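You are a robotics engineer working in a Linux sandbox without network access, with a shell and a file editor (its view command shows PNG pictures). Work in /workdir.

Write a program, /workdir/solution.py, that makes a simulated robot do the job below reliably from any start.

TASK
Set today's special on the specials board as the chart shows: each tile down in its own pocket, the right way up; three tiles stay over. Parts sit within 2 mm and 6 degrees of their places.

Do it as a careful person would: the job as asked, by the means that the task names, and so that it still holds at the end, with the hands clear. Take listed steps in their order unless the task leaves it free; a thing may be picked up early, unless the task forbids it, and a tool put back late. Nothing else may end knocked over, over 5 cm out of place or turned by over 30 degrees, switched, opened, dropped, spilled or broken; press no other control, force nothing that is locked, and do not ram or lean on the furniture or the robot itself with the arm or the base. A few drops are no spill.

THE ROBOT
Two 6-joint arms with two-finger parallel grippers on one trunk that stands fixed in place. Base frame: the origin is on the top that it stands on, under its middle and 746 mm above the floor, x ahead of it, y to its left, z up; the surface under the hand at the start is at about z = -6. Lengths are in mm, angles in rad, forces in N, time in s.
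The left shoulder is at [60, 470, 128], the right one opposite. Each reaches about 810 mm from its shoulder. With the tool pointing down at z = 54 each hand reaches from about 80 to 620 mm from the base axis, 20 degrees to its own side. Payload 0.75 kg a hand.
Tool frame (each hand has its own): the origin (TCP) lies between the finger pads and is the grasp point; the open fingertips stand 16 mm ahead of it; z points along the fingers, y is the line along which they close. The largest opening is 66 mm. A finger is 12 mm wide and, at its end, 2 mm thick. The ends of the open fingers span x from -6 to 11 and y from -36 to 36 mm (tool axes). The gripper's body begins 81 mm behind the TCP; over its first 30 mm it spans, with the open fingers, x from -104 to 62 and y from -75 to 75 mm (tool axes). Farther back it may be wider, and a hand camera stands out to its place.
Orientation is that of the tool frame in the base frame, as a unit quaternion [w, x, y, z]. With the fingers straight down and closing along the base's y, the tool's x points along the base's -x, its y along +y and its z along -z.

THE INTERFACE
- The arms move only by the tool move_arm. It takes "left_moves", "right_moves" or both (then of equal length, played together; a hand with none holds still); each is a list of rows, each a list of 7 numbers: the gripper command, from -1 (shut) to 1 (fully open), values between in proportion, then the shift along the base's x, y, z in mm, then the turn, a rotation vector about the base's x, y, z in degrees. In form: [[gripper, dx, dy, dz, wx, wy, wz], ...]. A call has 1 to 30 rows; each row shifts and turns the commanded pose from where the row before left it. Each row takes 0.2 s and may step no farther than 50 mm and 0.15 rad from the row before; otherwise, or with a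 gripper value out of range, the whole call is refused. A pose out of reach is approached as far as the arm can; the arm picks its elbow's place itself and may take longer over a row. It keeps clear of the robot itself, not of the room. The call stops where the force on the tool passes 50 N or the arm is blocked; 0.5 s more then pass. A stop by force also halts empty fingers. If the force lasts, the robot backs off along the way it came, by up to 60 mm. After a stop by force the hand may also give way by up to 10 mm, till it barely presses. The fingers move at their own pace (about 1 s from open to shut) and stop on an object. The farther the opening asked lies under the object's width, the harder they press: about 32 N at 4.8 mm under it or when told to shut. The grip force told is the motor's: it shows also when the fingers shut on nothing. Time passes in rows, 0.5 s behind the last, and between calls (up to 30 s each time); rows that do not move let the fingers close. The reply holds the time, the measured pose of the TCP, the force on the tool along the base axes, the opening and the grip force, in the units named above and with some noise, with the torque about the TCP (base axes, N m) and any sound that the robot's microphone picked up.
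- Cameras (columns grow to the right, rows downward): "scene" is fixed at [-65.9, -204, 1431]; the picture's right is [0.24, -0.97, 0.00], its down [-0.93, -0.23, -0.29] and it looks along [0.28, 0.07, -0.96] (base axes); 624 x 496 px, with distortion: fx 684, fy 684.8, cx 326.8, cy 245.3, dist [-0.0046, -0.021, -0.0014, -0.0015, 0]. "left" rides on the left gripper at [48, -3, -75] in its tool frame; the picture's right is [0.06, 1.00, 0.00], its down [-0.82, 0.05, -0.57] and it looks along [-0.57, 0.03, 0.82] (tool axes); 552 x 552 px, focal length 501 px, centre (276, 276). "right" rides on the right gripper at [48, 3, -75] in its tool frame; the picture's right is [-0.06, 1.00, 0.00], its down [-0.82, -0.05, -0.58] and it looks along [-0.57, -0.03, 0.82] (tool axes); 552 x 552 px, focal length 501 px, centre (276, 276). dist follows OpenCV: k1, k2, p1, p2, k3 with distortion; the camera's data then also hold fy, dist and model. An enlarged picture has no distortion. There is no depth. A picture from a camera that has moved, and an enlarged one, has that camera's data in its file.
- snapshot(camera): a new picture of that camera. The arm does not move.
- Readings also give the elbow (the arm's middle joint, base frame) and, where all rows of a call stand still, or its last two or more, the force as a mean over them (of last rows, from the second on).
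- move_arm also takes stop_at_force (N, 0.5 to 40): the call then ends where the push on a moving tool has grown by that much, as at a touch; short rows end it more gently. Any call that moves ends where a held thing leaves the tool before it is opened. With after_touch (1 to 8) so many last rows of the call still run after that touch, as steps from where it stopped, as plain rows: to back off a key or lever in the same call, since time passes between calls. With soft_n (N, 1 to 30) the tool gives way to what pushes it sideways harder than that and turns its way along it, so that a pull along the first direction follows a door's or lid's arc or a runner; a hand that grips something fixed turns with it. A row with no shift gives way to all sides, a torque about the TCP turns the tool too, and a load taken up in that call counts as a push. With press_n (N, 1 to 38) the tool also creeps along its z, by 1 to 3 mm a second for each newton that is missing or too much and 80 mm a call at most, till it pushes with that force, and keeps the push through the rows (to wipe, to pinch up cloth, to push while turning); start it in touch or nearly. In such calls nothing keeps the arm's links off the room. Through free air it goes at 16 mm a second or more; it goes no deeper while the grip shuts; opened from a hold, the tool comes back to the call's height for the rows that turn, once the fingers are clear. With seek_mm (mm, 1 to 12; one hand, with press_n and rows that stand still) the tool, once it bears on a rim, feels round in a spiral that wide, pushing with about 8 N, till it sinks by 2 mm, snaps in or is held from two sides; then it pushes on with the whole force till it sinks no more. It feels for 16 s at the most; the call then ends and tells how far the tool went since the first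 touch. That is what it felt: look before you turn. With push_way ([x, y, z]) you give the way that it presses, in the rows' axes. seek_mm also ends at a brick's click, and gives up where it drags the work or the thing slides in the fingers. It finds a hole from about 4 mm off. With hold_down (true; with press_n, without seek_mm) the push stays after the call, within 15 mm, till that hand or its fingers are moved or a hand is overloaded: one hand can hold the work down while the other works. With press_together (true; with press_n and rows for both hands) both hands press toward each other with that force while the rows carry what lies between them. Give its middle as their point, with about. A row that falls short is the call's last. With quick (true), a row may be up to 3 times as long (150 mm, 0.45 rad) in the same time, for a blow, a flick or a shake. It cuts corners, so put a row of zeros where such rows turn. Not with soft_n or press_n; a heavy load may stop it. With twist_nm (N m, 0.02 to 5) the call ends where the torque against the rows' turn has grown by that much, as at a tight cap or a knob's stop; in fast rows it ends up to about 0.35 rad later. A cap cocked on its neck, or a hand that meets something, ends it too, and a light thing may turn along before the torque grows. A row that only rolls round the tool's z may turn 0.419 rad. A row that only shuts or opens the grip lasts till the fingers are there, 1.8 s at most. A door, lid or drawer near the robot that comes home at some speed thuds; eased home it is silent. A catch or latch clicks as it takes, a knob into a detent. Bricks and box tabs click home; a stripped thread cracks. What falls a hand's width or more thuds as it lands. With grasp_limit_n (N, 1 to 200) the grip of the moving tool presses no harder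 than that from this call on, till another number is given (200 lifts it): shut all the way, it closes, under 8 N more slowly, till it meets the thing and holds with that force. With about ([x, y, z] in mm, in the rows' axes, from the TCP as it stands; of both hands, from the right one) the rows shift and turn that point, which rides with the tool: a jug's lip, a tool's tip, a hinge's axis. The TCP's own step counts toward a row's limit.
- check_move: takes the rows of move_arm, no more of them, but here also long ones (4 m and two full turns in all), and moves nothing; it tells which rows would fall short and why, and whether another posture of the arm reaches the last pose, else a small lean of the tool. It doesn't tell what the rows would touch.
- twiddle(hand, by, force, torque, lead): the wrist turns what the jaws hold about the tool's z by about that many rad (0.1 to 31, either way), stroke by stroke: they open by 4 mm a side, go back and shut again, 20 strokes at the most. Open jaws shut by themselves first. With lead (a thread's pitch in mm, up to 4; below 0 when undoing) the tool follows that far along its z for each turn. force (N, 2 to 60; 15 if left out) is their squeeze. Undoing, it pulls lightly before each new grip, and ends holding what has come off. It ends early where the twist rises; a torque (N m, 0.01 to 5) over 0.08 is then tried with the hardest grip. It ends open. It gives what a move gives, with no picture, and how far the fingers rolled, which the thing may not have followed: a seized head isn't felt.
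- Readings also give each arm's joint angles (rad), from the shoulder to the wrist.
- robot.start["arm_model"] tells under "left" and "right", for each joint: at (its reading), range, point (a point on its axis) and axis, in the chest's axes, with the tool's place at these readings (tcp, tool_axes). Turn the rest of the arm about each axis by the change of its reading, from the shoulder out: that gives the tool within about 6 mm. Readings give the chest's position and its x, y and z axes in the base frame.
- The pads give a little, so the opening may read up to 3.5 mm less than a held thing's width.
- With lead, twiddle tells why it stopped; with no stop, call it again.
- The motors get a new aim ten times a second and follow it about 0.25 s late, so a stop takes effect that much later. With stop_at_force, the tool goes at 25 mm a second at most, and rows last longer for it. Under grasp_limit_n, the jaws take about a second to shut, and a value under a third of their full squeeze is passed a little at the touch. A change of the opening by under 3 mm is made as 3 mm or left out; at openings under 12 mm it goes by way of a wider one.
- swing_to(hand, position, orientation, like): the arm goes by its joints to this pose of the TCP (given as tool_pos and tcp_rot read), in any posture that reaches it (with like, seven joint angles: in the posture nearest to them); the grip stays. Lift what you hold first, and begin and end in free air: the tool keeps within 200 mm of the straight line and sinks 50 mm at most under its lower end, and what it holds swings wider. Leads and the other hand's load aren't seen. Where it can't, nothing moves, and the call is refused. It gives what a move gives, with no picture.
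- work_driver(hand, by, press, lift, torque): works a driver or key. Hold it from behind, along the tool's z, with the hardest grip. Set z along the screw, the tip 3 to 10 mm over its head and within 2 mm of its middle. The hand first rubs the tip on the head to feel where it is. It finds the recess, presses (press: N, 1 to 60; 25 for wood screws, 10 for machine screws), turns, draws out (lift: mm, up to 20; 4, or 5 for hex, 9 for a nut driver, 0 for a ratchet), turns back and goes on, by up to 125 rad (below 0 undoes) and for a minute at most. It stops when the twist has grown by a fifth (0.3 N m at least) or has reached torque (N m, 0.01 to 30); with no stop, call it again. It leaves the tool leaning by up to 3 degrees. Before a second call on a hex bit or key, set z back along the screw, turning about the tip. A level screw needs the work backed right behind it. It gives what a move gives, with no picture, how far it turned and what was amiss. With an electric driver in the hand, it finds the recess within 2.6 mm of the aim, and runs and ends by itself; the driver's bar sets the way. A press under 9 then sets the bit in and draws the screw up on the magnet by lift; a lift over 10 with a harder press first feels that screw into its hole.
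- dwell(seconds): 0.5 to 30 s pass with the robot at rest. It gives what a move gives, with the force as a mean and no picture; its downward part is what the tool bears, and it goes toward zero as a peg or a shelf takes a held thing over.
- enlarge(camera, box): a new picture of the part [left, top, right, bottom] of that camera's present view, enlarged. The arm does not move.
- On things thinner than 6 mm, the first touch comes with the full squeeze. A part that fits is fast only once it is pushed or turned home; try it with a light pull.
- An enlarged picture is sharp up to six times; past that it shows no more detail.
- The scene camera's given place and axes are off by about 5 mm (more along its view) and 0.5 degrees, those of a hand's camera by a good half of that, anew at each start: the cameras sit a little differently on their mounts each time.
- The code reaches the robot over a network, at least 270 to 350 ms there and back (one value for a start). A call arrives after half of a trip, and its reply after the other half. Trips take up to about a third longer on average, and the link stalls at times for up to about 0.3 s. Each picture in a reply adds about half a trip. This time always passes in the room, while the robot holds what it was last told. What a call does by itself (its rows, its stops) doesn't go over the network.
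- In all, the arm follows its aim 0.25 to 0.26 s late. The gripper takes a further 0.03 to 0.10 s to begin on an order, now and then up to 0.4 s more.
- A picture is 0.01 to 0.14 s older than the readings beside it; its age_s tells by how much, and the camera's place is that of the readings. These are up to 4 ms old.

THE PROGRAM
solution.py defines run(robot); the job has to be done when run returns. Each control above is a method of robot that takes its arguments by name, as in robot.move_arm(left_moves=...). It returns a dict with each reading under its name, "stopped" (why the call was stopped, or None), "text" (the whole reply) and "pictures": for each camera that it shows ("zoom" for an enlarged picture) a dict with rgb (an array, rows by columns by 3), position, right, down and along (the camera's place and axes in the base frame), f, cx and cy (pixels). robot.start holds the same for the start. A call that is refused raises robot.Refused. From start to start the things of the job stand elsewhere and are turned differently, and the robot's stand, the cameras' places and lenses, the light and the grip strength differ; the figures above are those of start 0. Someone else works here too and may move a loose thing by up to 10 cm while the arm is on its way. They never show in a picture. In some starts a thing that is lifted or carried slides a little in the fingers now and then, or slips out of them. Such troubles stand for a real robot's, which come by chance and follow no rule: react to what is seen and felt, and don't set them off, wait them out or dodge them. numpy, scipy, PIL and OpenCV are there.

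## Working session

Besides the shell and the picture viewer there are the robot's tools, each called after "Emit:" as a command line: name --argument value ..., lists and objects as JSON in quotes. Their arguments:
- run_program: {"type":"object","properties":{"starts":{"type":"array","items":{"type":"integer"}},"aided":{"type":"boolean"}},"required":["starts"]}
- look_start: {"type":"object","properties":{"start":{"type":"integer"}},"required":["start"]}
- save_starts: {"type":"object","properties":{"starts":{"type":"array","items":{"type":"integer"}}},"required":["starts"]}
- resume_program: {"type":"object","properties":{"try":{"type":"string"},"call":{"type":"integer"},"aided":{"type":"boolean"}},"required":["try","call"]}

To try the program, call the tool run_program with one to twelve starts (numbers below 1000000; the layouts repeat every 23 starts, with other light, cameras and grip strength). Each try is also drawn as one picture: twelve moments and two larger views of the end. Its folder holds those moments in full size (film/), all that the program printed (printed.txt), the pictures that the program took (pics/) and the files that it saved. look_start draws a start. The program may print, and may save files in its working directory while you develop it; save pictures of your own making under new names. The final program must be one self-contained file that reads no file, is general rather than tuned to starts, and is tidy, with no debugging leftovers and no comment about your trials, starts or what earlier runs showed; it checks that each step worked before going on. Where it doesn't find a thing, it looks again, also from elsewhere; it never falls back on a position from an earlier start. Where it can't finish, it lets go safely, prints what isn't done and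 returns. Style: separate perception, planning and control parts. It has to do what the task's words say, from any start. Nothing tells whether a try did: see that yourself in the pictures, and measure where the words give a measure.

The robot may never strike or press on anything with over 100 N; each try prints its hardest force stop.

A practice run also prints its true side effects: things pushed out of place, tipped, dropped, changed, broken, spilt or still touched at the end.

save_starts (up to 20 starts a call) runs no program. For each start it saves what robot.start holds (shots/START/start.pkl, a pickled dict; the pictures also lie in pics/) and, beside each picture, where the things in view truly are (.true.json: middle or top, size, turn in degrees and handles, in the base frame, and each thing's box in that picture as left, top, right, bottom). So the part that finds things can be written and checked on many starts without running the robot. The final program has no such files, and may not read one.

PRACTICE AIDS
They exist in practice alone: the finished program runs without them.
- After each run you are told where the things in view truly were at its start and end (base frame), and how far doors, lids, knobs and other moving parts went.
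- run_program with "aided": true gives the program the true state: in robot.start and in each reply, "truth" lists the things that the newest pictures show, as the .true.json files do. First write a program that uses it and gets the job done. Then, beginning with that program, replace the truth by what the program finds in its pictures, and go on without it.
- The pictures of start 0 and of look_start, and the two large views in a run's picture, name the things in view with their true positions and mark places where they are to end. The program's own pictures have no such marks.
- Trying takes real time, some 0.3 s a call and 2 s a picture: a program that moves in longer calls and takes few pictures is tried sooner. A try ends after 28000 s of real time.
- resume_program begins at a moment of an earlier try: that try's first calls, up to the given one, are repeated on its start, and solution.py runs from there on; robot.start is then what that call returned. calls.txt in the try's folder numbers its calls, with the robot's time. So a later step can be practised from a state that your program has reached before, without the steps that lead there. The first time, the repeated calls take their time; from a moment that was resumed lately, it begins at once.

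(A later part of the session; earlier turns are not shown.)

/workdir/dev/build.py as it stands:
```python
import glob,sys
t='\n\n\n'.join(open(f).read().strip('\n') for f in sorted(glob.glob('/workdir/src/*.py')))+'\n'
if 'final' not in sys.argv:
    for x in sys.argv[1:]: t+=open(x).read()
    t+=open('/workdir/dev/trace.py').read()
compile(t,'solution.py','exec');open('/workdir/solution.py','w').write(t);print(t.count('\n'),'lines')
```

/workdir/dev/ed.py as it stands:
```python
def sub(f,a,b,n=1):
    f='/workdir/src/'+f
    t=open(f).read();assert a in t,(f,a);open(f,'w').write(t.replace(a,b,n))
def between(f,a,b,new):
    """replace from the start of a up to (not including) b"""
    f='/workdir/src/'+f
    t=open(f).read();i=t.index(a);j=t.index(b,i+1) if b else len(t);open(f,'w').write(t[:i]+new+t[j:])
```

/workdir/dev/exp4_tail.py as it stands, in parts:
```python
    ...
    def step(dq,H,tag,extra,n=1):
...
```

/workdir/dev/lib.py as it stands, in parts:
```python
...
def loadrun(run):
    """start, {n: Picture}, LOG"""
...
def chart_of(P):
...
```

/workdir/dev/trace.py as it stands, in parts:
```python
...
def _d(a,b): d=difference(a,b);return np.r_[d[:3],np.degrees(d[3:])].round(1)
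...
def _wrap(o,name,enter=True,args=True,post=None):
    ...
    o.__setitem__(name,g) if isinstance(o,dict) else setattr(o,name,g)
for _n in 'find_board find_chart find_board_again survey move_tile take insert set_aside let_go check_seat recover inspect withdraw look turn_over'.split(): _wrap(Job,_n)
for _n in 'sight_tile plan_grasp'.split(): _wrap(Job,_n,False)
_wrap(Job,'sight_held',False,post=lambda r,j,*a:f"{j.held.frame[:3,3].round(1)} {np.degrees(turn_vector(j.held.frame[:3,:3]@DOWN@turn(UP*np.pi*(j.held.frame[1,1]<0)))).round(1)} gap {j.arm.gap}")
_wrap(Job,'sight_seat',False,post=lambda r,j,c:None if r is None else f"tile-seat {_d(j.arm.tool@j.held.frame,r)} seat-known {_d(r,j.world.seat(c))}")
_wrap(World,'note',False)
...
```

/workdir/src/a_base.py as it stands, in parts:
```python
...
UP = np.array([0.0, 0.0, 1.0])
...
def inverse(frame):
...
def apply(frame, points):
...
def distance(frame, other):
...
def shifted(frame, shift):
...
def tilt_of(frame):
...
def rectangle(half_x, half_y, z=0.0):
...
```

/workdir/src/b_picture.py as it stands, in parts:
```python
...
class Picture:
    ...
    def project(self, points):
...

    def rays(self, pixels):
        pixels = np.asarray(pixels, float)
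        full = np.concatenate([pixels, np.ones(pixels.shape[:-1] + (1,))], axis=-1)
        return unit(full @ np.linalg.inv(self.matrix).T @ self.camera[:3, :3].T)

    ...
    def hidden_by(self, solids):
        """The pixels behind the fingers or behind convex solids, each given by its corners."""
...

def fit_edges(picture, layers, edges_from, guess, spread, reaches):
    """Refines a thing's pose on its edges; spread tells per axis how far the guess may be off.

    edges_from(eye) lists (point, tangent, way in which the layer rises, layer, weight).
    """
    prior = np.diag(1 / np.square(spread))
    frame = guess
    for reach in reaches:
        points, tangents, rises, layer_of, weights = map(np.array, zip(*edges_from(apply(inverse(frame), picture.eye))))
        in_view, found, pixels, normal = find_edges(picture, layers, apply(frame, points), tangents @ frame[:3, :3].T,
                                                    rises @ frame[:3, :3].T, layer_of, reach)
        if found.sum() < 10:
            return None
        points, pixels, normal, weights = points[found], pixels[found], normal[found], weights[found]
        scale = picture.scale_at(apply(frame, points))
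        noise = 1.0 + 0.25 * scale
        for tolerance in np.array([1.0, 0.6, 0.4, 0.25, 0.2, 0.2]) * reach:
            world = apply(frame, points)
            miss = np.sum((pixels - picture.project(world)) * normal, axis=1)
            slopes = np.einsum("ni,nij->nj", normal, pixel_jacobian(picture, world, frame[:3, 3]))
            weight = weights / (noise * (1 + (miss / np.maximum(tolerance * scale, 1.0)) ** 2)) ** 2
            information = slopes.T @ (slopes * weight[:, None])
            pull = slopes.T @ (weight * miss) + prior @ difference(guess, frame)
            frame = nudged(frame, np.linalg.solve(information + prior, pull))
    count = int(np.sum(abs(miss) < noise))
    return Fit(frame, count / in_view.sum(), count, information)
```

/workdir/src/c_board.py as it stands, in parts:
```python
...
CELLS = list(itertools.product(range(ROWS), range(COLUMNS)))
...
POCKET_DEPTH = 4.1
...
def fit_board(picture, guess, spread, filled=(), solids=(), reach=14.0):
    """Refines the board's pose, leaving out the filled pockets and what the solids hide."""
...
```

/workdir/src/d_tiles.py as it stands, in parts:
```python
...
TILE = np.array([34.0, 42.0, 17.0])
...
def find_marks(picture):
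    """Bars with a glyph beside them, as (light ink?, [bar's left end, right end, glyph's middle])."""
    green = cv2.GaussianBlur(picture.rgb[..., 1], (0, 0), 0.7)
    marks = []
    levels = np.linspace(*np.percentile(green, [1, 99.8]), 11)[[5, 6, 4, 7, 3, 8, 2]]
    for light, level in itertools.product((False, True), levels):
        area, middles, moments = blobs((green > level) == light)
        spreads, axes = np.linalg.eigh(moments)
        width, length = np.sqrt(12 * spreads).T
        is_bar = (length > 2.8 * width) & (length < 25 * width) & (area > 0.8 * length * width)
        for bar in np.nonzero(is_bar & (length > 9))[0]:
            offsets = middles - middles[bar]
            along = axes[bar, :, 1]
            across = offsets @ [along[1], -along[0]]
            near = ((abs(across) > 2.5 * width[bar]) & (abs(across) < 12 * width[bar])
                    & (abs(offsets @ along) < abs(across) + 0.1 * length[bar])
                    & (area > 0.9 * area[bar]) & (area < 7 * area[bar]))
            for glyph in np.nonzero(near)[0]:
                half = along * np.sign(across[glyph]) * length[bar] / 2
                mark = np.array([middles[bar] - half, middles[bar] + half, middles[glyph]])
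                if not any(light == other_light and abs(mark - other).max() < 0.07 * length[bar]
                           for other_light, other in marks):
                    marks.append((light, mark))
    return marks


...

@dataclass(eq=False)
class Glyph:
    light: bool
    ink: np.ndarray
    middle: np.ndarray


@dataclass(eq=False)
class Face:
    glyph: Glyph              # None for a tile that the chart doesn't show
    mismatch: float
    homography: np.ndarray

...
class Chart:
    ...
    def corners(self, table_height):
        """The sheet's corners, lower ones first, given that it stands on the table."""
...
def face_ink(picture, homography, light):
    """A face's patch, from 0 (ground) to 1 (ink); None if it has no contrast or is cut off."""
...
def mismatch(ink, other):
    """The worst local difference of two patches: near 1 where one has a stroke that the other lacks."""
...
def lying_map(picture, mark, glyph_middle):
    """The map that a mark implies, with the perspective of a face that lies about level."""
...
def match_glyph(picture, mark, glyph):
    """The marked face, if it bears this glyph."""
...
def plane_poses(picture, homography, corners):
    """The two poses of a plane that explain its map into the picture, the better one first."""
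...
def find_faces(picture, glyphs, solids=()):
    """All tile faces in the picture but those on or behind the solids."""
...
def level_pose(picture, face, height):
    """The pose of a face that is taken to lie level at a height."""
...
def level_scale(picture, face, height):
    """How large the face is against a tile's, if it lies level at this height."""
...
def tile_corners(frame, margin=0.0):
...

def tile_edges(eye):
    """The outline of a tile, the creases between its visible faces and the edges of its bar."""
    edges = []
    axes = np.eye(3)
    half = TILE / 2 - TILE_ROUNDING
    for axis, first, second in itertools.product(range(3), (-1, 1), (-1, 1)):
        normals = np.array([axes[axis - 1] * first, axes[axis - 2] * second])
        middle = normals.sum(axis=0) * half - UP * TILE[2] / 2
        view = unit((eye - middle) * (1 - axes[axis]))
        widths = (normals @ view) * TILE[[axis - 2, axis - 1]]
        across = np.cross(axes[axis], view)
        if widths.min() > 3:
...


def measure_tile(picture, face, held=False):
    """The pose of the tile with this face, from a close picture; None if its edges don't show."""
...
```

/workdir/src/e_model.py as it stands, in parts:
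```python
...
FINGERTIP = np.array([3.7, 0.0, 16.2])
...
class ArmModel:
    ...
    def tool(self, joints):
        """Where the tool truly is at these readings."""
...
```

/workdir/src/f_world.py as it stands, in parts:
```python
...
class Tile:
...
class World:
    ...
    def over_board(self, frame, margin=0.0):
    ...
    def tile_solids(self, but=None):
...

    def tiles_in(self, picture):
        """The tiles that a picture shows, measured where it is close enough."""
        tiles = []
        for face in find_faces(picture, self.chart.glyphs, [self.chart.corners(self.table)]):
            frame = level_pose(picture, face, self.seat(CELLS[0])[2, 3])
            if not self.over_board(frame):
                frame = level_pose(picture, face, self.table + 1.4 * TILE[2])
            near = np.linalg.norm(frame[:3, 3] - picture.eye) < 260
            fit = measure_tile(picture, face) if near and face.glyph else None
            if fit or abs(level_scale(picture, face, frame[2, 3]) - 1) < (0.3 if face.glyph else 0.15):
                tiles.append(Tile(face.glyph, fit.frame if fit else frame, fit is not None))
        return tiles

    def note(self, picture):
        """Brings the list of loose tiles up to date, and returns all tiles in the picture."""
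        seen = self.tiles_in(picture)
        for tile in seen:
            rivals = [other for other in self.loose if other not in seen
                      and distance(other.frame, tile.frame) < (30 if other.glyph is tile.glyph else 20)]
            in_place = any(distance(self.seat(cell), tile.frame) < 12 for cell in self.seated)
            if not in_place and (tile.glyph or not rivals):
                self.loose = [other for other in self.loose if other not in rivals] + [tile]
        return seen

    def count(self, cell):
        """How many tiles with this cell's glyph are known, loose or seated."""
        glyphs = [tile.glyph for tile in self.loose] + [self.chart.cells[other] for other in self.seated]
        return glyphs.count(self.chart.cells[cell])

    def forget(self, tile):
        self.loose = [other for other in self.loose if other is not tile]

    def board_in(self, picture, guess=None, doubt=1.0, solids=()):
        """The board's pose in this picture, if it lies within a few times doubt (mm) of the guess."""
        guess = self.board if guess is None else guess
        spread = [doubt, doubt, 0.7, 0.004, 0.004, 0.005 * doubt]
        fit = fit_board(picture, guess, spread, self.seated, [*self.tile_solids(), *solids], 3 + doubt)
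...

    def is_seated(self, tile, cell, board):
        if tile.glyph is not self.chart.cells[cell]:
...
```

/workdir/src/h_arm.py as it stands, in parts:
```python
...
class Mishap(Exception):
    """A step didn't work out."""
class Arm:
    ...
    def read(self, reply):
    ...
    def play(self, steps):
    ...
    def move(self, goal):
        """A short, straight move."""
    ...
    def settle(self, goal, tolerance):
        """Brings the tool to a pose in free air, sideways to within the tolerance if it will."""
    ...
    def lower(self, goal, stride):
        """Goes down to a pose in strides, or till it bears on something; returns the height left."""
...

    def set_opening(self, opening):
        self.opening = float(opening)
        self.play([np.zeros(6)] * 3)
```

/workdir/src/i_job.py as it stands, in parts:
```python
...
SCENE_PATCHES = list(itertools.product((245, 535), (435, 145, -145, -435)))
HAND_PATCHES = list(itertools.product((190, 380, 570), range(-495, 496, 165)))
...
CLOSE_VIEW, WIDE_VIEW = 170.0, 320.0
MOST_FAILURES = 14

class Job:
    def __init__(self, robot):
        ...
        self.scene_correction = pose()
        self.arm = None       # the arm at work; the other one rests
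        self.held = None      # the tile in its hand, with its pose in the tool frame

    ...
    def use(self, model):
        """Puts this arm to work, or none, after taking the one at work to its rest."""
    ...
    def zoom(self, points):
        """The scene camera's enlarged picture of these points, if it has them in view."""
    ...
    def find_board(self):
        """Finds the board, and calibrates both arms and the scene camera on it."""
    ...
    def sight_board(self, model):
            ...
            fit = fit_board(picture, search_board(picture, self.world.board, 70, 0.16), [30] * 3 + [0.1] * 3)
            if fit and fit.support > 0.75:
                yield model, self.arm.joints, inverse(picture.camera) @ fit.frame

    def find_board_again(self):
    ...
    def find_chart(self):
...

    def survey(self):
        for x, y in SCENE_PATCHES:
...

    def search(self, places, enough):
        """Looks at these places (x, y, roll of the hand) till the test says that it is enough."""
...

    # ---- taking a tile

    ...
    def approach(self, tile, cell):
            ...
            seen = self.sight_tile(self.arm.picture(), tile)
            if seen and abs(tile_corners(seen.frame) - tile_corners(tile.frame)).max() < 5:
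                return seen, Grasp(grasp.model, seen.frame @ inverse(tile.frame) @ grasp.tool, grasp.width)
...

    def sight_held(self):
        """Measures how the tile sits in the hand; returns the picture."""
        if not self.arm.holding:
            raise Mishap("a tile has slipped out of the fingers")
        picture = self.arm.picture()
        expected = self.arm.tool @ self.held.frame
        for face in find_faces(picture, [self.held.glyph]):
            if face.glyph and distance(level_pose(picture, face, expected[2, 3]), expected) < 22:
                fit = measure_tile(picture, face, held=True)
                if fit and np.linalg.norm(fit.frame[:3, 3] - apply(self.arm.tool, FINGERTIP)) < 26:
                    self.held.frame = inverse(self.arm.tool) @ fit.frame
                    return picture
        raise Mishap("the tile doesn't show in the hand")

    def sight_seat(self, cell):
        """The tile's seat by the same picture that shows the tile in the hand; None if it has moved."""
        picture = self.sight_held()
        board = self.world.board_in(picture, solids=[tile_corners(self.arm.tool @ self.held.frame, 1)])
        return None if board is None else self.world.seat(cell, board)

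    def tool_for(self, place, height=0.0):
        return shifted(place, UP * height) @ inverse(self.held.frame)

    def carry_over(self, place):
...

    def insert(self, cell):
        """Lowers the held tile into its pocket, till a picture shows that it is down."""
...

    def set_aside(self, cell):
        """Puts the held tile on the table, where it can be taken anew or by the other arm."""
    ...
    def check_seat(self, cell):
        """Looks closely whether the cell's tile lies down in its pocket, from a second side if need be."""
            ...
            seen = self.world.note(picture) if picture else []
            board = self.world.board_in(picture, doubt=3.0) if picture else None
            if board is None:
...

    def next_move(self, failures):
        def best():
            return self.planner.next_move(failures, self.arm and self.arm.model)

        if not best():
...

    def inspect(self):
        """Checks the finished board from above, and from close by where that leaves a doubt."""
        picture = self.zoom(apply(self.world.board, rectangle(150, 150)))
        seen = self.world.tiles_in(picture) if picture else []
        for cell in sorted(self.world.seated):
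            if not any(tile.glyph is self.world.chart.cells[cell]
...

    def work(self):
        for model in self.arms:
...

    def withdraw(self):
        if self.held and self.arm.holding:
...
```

View /workdir/view/a.png

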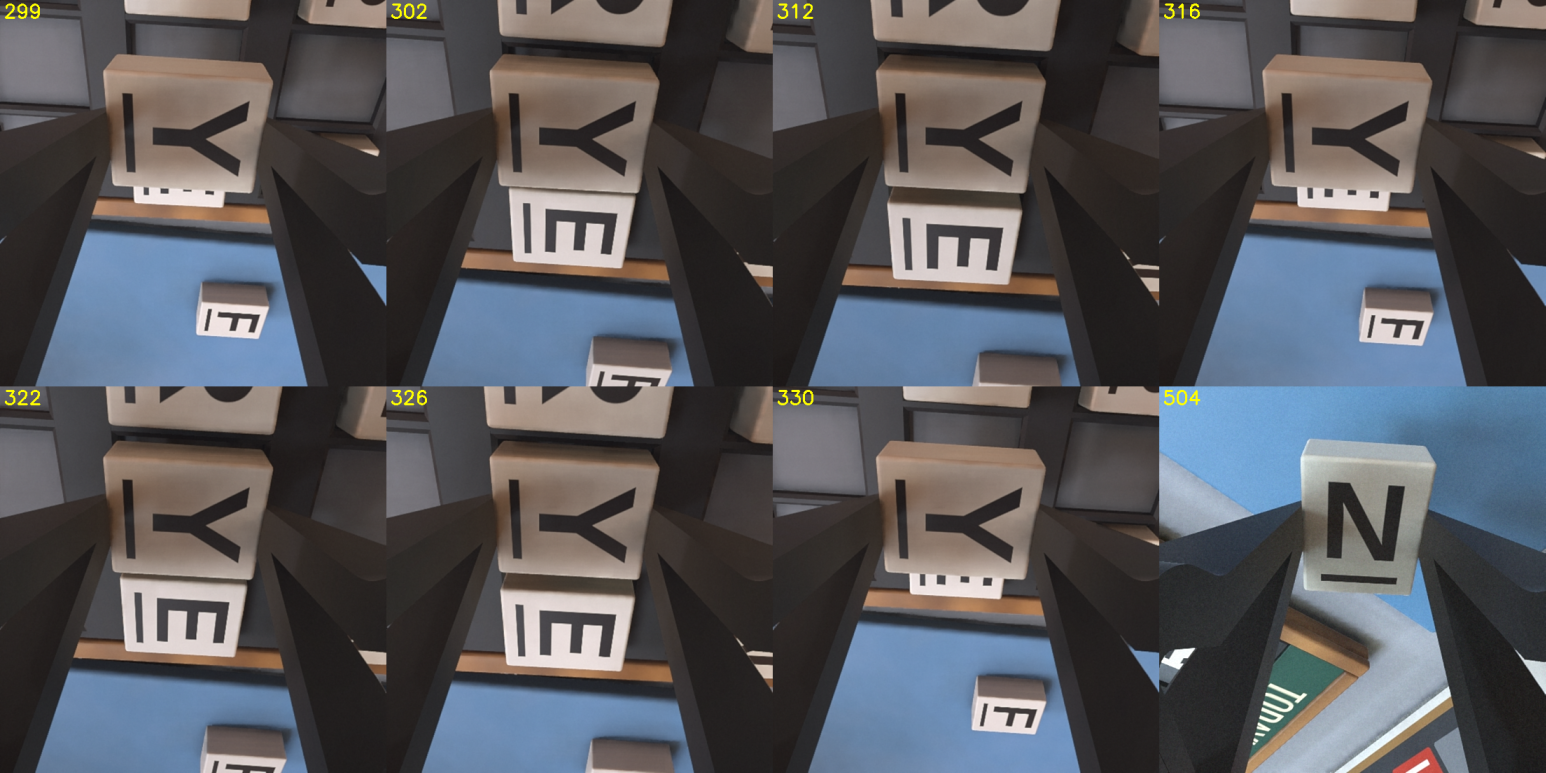

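```bash
cd /workdir && cat > /tmp/t.py <<'E'
exec(open('/workdir/dev/lib.py').read())
st,P,LOG=loadrun('011_start0');ch,nm=chart_of(P)
p=P[504]
g=[g for g in ch.glyphs if nm[g]=='N'][0]
for l,m in find_marks(p):
    h=lying_map(p,m,g.middle);ink=face_ink(p,h,g.light)
    f=match_glyph(p,m,g)
    print(l,m.ravel().round(),None if ink is None else (cv2.matchTemplate(ink, g.ink, cv2.TM_CCOEFF_NORMED)[0, 0],mismatch(ink,g.ink)),f and f.mismatch)
    if f:
        for gs in plane_poses(p,f.homography,rectangle(11,15)):
            layers = cv2.GaussianBlur(p.rgb, (0, 0), 1.0) / 100
            fit=fit_edges(p, layers, tile_edges, gs, [15, 15, 15, 0.3, 0.3, 0.3], (3.0, 2.0, 1.2, 1.0))
            print(tilt_of(gs),(inverse(p.tool)@gs)[:3,3],fit and (fit.support,fit.count,(inverse(p.tool)@fit.frame)[:3,3]))
E
python /tmp/t.py; sed -n 596,617p runs/011_start0/trace.txt | cut -c1-200
```

```text
False [164.  66. 159.  56. 144.  62.] None None
False [164.  66. 159.  56. 152.  80.] None None
True [159. 508. 177. 492. 148. 487.] (np.float32(0.0019935402), np.float32(0.9996761)) None
True [159. 508. 177. 492. 143. 497.] (np.float32(0.106088415), np.float32(0.9987303)) None
True [191. 150. 201. 146. 180. 120.] None None
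True [191. 150. 201. 146. 190. 124.] None None
True [137. 496. 150. 498. 159. 471.] (np.float32(-0.13804309), np.float32(0.99213934)) None
True [137. 496. 150. 498. 148. 487.] (np.float32(-0.26015112), np.float32(0.9867588)) None
True [137. 496. 149. 498. 148. 487.] (np.float32(-0.22262435), np.float32(0.9945927)) None
 490  732.7  move_tile <N! [414.5 199.9  23.2] h34.9 t0.9> (1,1)
 490  732.7   take <N! [414.5 199.9  23.2] h34.9 t0.9> (1,1)
 490  732.7    plan_grasp -> G(left [416.5 196.8  29.4] h-55.1 t0.9 w34.0)
 490  732.7    look [414.46 199.89  23.25] 170.0 (left) R
 492  739.7    look -> P
 492  739.7     note -> (<N! [414.5 199.4  23.1] h34.4 t1.2>)
 492  739.7    sight_tile -> <N! [414.5 199.4  23.1] h34.4 t1.2>
 492  739.7    plan_grasp -> G(left [416.5 196.5  29.4] h-55.6 t1.2 w34.0)
 494  742.9    settle [1] [ 1.2 -0.7  1.6 -0.1 -0.5 -0.1]
 495  742.9     note -> (<N! [414.6 200.   23.5] h34.4 t1.1>)
 495  742.9    sight_tile -> <N! [414.6 200.   23.5] h34.4 t1.1>
 498  747.0    settle [3] [ 0.5 -0.1  0.7 -0.2 -0.1  0. ]
 501  750.4    lower [3] [0.4 0.7 0.8 0.2 0.3 0.2]
 502  752.3    set_opening [1] 22.0 gap 32.8
 504  753.6    MISHAP the tile doesn't show in the hand
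 504  753.6  recover (1,1) 2
 504  753.6   set_aside (1,1)
 504  753.6    free_place -> [182.   74.   12.1] h-88.2 t0.0
 506  762.1    settle [1] [-0.1 -1.5  1.6  0.1  0.1 -0.3]
 514  771.0    lower [8] [ 0.2  0.2  1.3 -0.1 -0.3  0.3]
 514  771.0    let_go
 515  773.6     set_opening [1] 54.0 gap 53.8
```

```bash
cd /workdir && cat > /tmp/e.py <<'E'
exec(open('/workdir/dev/ed.py').read())
sub('d_tiles.py',"(area < 7 * area[bar])","(area < 10 * area[bar])")
# fits always come back, with what was in view
between('b_picture.py','@dataclass\nclass Fit:','def fit_edges','''@dataclass
class Fit:
    frame: np.ndarray
    in_view: int              # how many of the thing's edge points the picture should show
    count: int                # how many of them it shows in their places

    @property
    def support(self):
        return self.count / max(self.in_view, 1)


''')
sub('b_picture.py',"""        if found.sum() < 10:
            return None
""","""        if found.sum() < 8:
            return Fit(guess, int(in_view.sum()), 0)
""")
sub('b_picture.py',"""    count = int(np.sum(abs(miss) < noise))
    return Fit(frame, count / in_view.sum(), count, information)
""","""    return Fit(frame, int(in_view.sum()), int(np.sum(abs(miss) < noise)))
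""")
between('d_tiles.py','def measure_tile',None,'''def face_poses(picture, face):
    """The poses that a face may have, from its map alone."""
    frames = plane_poses(picture, face.homography, rectangle(11, 15))
    frames += [level_pose(picture, face, frame[2, 3]) for frame in frames[:1]]
    return [frame for frame in frames if tilt_of(frame) < 1.2]


def measure_tile(picture, glyph, guesses, held=False):
    """A tile's pose from a close picture; None if its edges don't show."""
    layers = cv2.GaussianBlur(picture.rgb, (0, 0), 1.0) / (-100 if glyph.light else 100)
    if not held:
        layers[picture.hidden_by([])] = np.nan
    fits = [fit_edges(picture, layers, tile_edges, guess, [15] * 3 + [0.3] * 3, (3.0, 2.0, 1.2, 1.0))
            for guess in guesses if picture.shows(apply(guess, rectangle(*TILE[:2] / 2)))]
    best = max(fits, key=lambda fit: fit.support, default=None)
    return best.frame if best and best.support > 0.6 and best.count > 35 else None
''')
sub('b_picture.py',"    def rays(self","""    def shows(self, points):
        pixels = self.project(points)
        return ((pixels > 3) & (pixels < np.subtract(self.grey.shape[::-1], 4))).all()

    def rays(self""")
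between('f_world.py','    def tiles_in','    def count','''    def tiles_in(self, picture):
        """The tiles in a picture but those known to be seated, measured where they are close enough."""
        tiles = []
        for face in find_faces(picture, self.chart.glyphs, [self.chart.corners(self.table)]):
            frame = level_pose(picture, face, self.seat(CELLS[0])[2, 3])
            if any(distance(self.seat(cell), frame) < (9 if face.glyph else 20) for cell in self.seated
                   if face.glyph in (None, self.chart.cells[cell])):
                continue
            if not self.over_board(frame):
                frame = level_pose(picture, face, self.table + 1.4 * TILE[2])
            near = face.glyph and np.linalg.norm(frame[:3, 3] - picture.eye) < 260
            measured = measure_tile(picture, face.glyph, face_poses(picture, face)) if near else None
            if measured is not None:
                tiles.append(Tile(face.glyph, measured, True))
            elif abs(level_scale(picture, face, frame[2, 3]) - 1) < (0.3 if face.glyph else 0.15):
                tiles.append(Tile(face.glyph, frame, False))
        return tiles

    def note(self, picture):
        """Brings the list of loose tiles up to date, and returns those in the picture."""
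        seen = self.tiles_in(picture)
        for tile in seen:
            rivals = [other for other in self.loose if other not in seen
                      and distance(other.frame, tile.frame) < (30 if other.glyph is tile.glyph else 20)]
            if tile.glyph or not rivals:
                self.loose = [other for other in self.loose if other not in rivals] + [tile]
        return seen

    def cells_shown_set(self, picture):
        """The cells whose tiles a picture from above shows in their places."""
        height = self.seat(CELLS[0])[2, 3]
        return {cell for face in find_faces(picture, self.chart.glyphs)
                for cell, glyph in self.chart.cells.items()
                if face.glyph is glyph and misfit(level_pose(picture, face, height), self.seat(cell)) < 3}

''')
between('f_world.py','    def board_in','    def is_seated','''    def board_in(self, picture, guess, doubt=1.0, solids=()):
        """The board's pose in a picture, within a few times doubt (mm) of the guess.

        It is the guess itself where too little of the board is in view, and None if it lies elsewhere.
        """
        spread = [doubt, doubt, 0.7, 0.004, 0.004, 0.005 * doubt]
        fit = fit_board(picture, guess, spread, self.seated, [*self.tile_solids(), *solids], 3 + doubt)
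        if fit.support > 0.65:
            return fit.frame
        return guess if fit.in_view < 16 else None

''')
sub('d_tiles.py','def tile_edges(eye)','''def misfit(frame, other):
    """How far a tile's corners in one pose lie from those in another, at the most along any axis."""
    return abs(tile_corners(frame) - tile_corners(other)).max()


def tile_edges(eye)''')
sub('i_job.py',"abs(tile_corners(seen.frame) - tile_corners(tile.frame)).max() < 5","misfit(seen.frame, tile.frame) < 5")
sub('i_job.py',"            if fit and fit.support > 0.75:","            if fit.support > 0.75 and fit.count > 40:")
between('i_job.py','    def sight_held','    def tool_for','''    def sight_held(self):
        """Measures how the tile sits in the hand; returns the picture."""
        glyph = self.held.glyph
        for _ in range(2):
            picture = self.arm.picture()
            if not self.arm.holding:
                raise Mishap("a tile has slipped out of the fingers")
            expected = self.arm.tool @ self.held.frame
            guesses = [frame for face in find_faces(picture, [glyph]) if face.glyph
                       for frame in face_poses(picture, face) if distance(frame, expected) < 25]
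            frame = measure_tile(picture, glyph, guesses or [expected], held=True)
            if frame is not None and np.linalg.norm(frame[:3, 3] - apply(self.arm.tool, FINGERTIP)) < 26:
                self.held.frame = inverse(self.arm.tool) @ frame
                return picture
        raise Mishap("the tile doesn't show in the hand")

    def sight_both(self, board):
        """Measures the held tile and the board in one picture; returns the board, or None if it has moved."""
        picture = self.sight_held()
        return self.world.board_in(picture, board, solids=[tile_corners(self.arm.tool @ self.held.frame, 1)])

''')
between('i_job.py','    def insert','    def set_aside','''    def try_seat(self, cell, board):
        """One go at lowering the held tile from just over its pocket; returns the board as last seen."""
        self.arm.settle(self.tool_for(self.world.seat(cell, board), POCKET_DEPTH + 3), 1.5)
        board = self.sight_both(board)
        if board is None:
            return None
        seat = self.world.seat(cell, board)
        self.arm.settle(self.tool_for(seat, POCKET_DEPTH + 2), 0.6)
        self.arm.lower(self.tool_for(seat, -0.8), 3.5)
        return self.sight_both(board)

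    def insert(self, cell):
        """Lowers the held tile into its pocket, till a picture shows that it is down."""
        for _ in range(3):
            self.carry_over(self.world.seat(cell))
            board = self.sight_both(self.world.board)
            if board is not None:
                self.arm.settle(self.tool_for(self.world.seat(cell, board), TILE[2] + 5), 1.8)
            for _ in range(3):
                board = None if board is None else self.try_seat(cell, board)
                if board is not None and misfit(self.arm.tool @ self.held.frame, self.world.seat(cell, board)) < 2:
                    return
                self.arm.move(shifted(self.arm.tool, UP * (POCKET_DEPTH + 2)))
            self.find_board_again()
        raise Mishap("a tile doesn't go into its pocket")

''')
sub('i_job.py',"self.world.board_in(picture, doubt=3.0)","self.world.board_in(picture, self.world.board, 3.0)")
between('i_job.py','        seen = self.world.tiles_in(picture) if picture else []\n        for cell in sorted','    def work','''        for cell in sorted(self.world.seated - (self.world.cells_shown_set(picture) if picture else set())):
            self.check_seat(cell)

''')
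E
python /tmp/e.py && python - <<'E'
t=open('/workdir/dev/trace.py').read()
a=t.index("_wrap(Job,'sight_seat'");b=t.index("\n",a)
t=t[:a]+"""_wrap(Job,'sight_both',False,post=lambda r,j,b:None if r is None else f"tile-seat {_d(j.arm.tool@j.held.frame,j.world.seat(_S['cell'],r))} seat-known {_d(j.world.seat(_S['cell'],r),j.world.seat(_S['cell']))}")
_mt=Job.move_tile
def _move_tile(self,tile,cell): _S['cell']=cell;return _mt(self,tile,cell)
Job.move_tile=_move_tile"""+t[b:]
open('/workdir/dev/trace.py','w').write(t)
E
cat > /tmp/t.py <<'E'
exec(open('/workdir/dev/lib.py').read())
st,P,LOG=loadrun('011_start0')
for e in LOG:
    if e['name']=='snapshot' and e['n']>100: print({k:(v if k not in('truth','pictures') else '..') for k,v in e['reply'].items()}); print(str(e['reply']['truth'])[:900]);break
for e in LOG:
    if e['name']=='move_arm' and e['n']>100: print({k:(v if k not in('truth','pictures') else '..') for k,v in e['reply'].items()});break
E
python /tmp/t.py
```

```text
{'stopped': None, 'text': 'taken', 'taken': '', 'truth': '..', 'pictures': '..'}
[{'name': 'specials board', 'centre': [370.0, -24.0, 4.0], 'size': [270.0, 256.0, 21.0], 'yaw': -88.0, 'tilt': 0, 'foot_top_z': [-6.0, 15.0]}, {'name': 'letter tile', 'centre': [258.0, 358.0, 12.0], 'size': [34.0, 42.0, 17.0], 'yaw': 150.0, 'tilt': 0, 'foot_top_z': [4.0, 21.0]}, {'name': 'letter tile', 'centre': [449.0, 289.0, 12.0], 'size': [34.0, 42.0, 17.0], 'yaw': -94.0, 'tilt': 0, 'foot_top_z': [4.0, 21.0]}, {'name': 'letter tile', 'centre': [294.0, -235.0, 12.0], 'size': [34.0, 42.0, 17.0], 'yaw': -6.0, 'tilt': 0, 'foot_top_z': [4.0, 21.0]}, {'name': 'letter tile', 'centre': [531.0, -346.0, 12.0], 'size': [34.0, 42.0, 17.0], 'yaw': -26.0, 'tilt': 0, 'foot_top_z': [4.0, 21.0]}, {'name': 'letter tile', 'centre': [186.0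, -30.0, 2.0], 'size': [34.0, 42.0, 17.0], 'yaw': -88.0, 'tilt': 0, 'foot_top_z': [-6.0, 11.0]}, {'name': 'letter tile', 'centre': [415.0, 201.0, 12.0], 'size': [34.0, 
{'stopped': None, 'text': "clock: 186.9\nleft_tool_pos: [48.1, 290.9, 249.2]\nleft_tcp_rot: [0.001, 0.959, 0.284, 0.018]\nleft_contact_force: [1.4, 1.6, -4.5]\nleft_torque: [-0.09, -0.07, -0.01]\nleft_finger_gap: 53.8\nleft_grip_force: 0.0\nleft_joint angles: [1.676, -0.585, 0.0, 2.028, -0.035, 1.709, -0.895]\nleft_elbow: [72.3, 585.0, 411.1]\nright_tool_pos: [341.4, -188.3, 88.7]\nright_tcp_rot: [-0.025, -0.675, 0.737, 0.031]\nright_contact_force: [7.0, 7.9, 0.0]\nright_torque: [-0.14, 0.05, -0.03]\nright_finger_gap: 53.8\nright_grip_force: 0.0\nright_joint angles: [0.756, 0.248, 0.0, 1.723, 0.065, 1.222, -0.752]\nright_elbow: [156.0, -380.2, 403.9]\nright joints allow a turn about the tool's z of: [3.665, -2.269]\nchest position: [-0.1, 0.1, 128.1]\nchest axes: [[1.0, 0.0, 0.0], [0.0, 1.0, 0.0], [0.0, 0.0, 1.0]]", 'clock': 186.9, 'left_tool_pos': [48.1, 290.9, 249.2], 'left_tcp_rot': [0.001, 0.959, 0.284, 0.018], 'left_contact_force': [1.4, 1.6, -4.5], 'left_torque': [-0.09, -0.07, -0.01], 'left_finger_gap': 53.8, 'left_grip_force': 0.0, 'left_joint angles': [1.676, -0.585, 0.0, 2.028, -0.035, 1.709, -0.895], 'left_elbow': [72.3, 585.0, 411.1], 'right_tool_pos': [341.4, -188.3, 88.7], 'right_tcp_rot': [-0.025, -0.675, 0.737, 0.031], 'right_contact_force': [7.0, 7.9, 0.0], 'right_torque': [-0.14, 0.05, -0.03], 'right_finger_gap': 53.8, 'right_grip_force': 0.0, 'right_joint angles': [0.756, 0.248, 0.0, 1.723, 0.065, 1.222, -0.752], 'right_elbow': [156.0, -380.2, 403.9], "right joints allow a turn about the tool's z of": [3.665, -2.269], 'chest position': [-0.1, 0.1, 128.1], 'chest axes': [[1.0, 0.0, 0.0],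 [0.0, 1.0, 0.0], [0.0, 0.0, 1.0]], 'truth': '..', 'pictures': '..'}
```

```bash
cd /workdir && cat > /tmp/e.py <<'E'
exec(open('/workdir/dev/ed.py').read())
sub('i_job.py',"""            picture = self.arm.picture()
            if not self.arm.holding:
                raise Mishap("a tile has slipped out of the fingers")
            expected""","""            if not self.arm.holding:
                raise Mishap("a tile has slipped out of the fingers")
            picture = self.arm.picture()
            expected""")
sub('i_job.py',"""                return picture
        raise Mishap("the tile doesn't show""","""                return picture
            self.arm.pause()
        raise Mishap("the tile doesn't show""")
sub('h_arm.py',"""    def set_opening(self, opening):
        self.opening = float(opening)
        self.play([np.zeros(6)] * 3)
""","""    def pause(self):
        self.play([np.zeros(6)] * 3)

    def set_opening(self, opening):
        self.opening = float(opening)
        self.pause()
""")
between('i_job.py','    def work','    def withdraw','''    def attempt(self, step, *arguments):
        """Runs a step and tells whether it worked; too many mishaps end the job."""
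        try:
            step(*arguments)
        except Mishap:
            self.mishaps += 1
            if self.mishaps > MOST_MISHAPS:
                raise
            return False
        return True

    def work(self):
        for model in self.arms:
            self.use(model)
        self.find_board()
        self.find_chart()
        failures = Counter()
        for _ in range(4 * len(CELLS)):
            if not self.next_move(failures):
                self.attempt(self.search_everywhere, lambda: self.next_move(failures))
            move = self.next_move(failures)
            if move is None:
                raise Mishap("not all tiles were found")
            tile, cell = move
            count = self.world.count(cell)
            if not self.attempt(self.move_tile, tile, cell):
                failures[cell] += 1
                while not self.attempt(self.recover, cell, count):
                    pass
            while not self.world.open_cells:
                if self.attempt(self.inspect) and not self.world.open_cells:
                    return
        raise Mishap("the moves lead nowhere")

''')
between('i_job.py','    def next_move','    def inspect','''    def next_move(self, failures):
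        return self.planner.next_move(failures, self.arm and self.arm.model)

''')
between('i_job.py','    def survey','    def search(','')
sub('i_job.py','    # ---- taking a tile','''    def search_everywhere(self, enough):
        """Surveys the table by the scene camera, and by the hands' cameras if that isn't enough."""
        for x, y in SCENE_PATCHES:
            picture = self.zoom(rectangle(170, 170) + [x, y, self.world.table + TILE[2]])
            if picture:
                self.world.note(picture)
        self.search([(x, y, roll) for roll in (0.0, 2.0) for x, y in HAND_PATCHES], enough)

    # ---- taking a tile''')
sub('i_job.py','MOST_FAILURES = 14','MOST_MISHAPS = 20')
sub('i_job.py',"        self.arm = None   ","        self.mishaps = 0\n        self.arm = None   ")
E
python /tmp/e.py && sed -i 's/find_board_again survey/find_board_again search_everywhere/' dev/trace.py && python dev/build.py
```

```text
1664 lines
```

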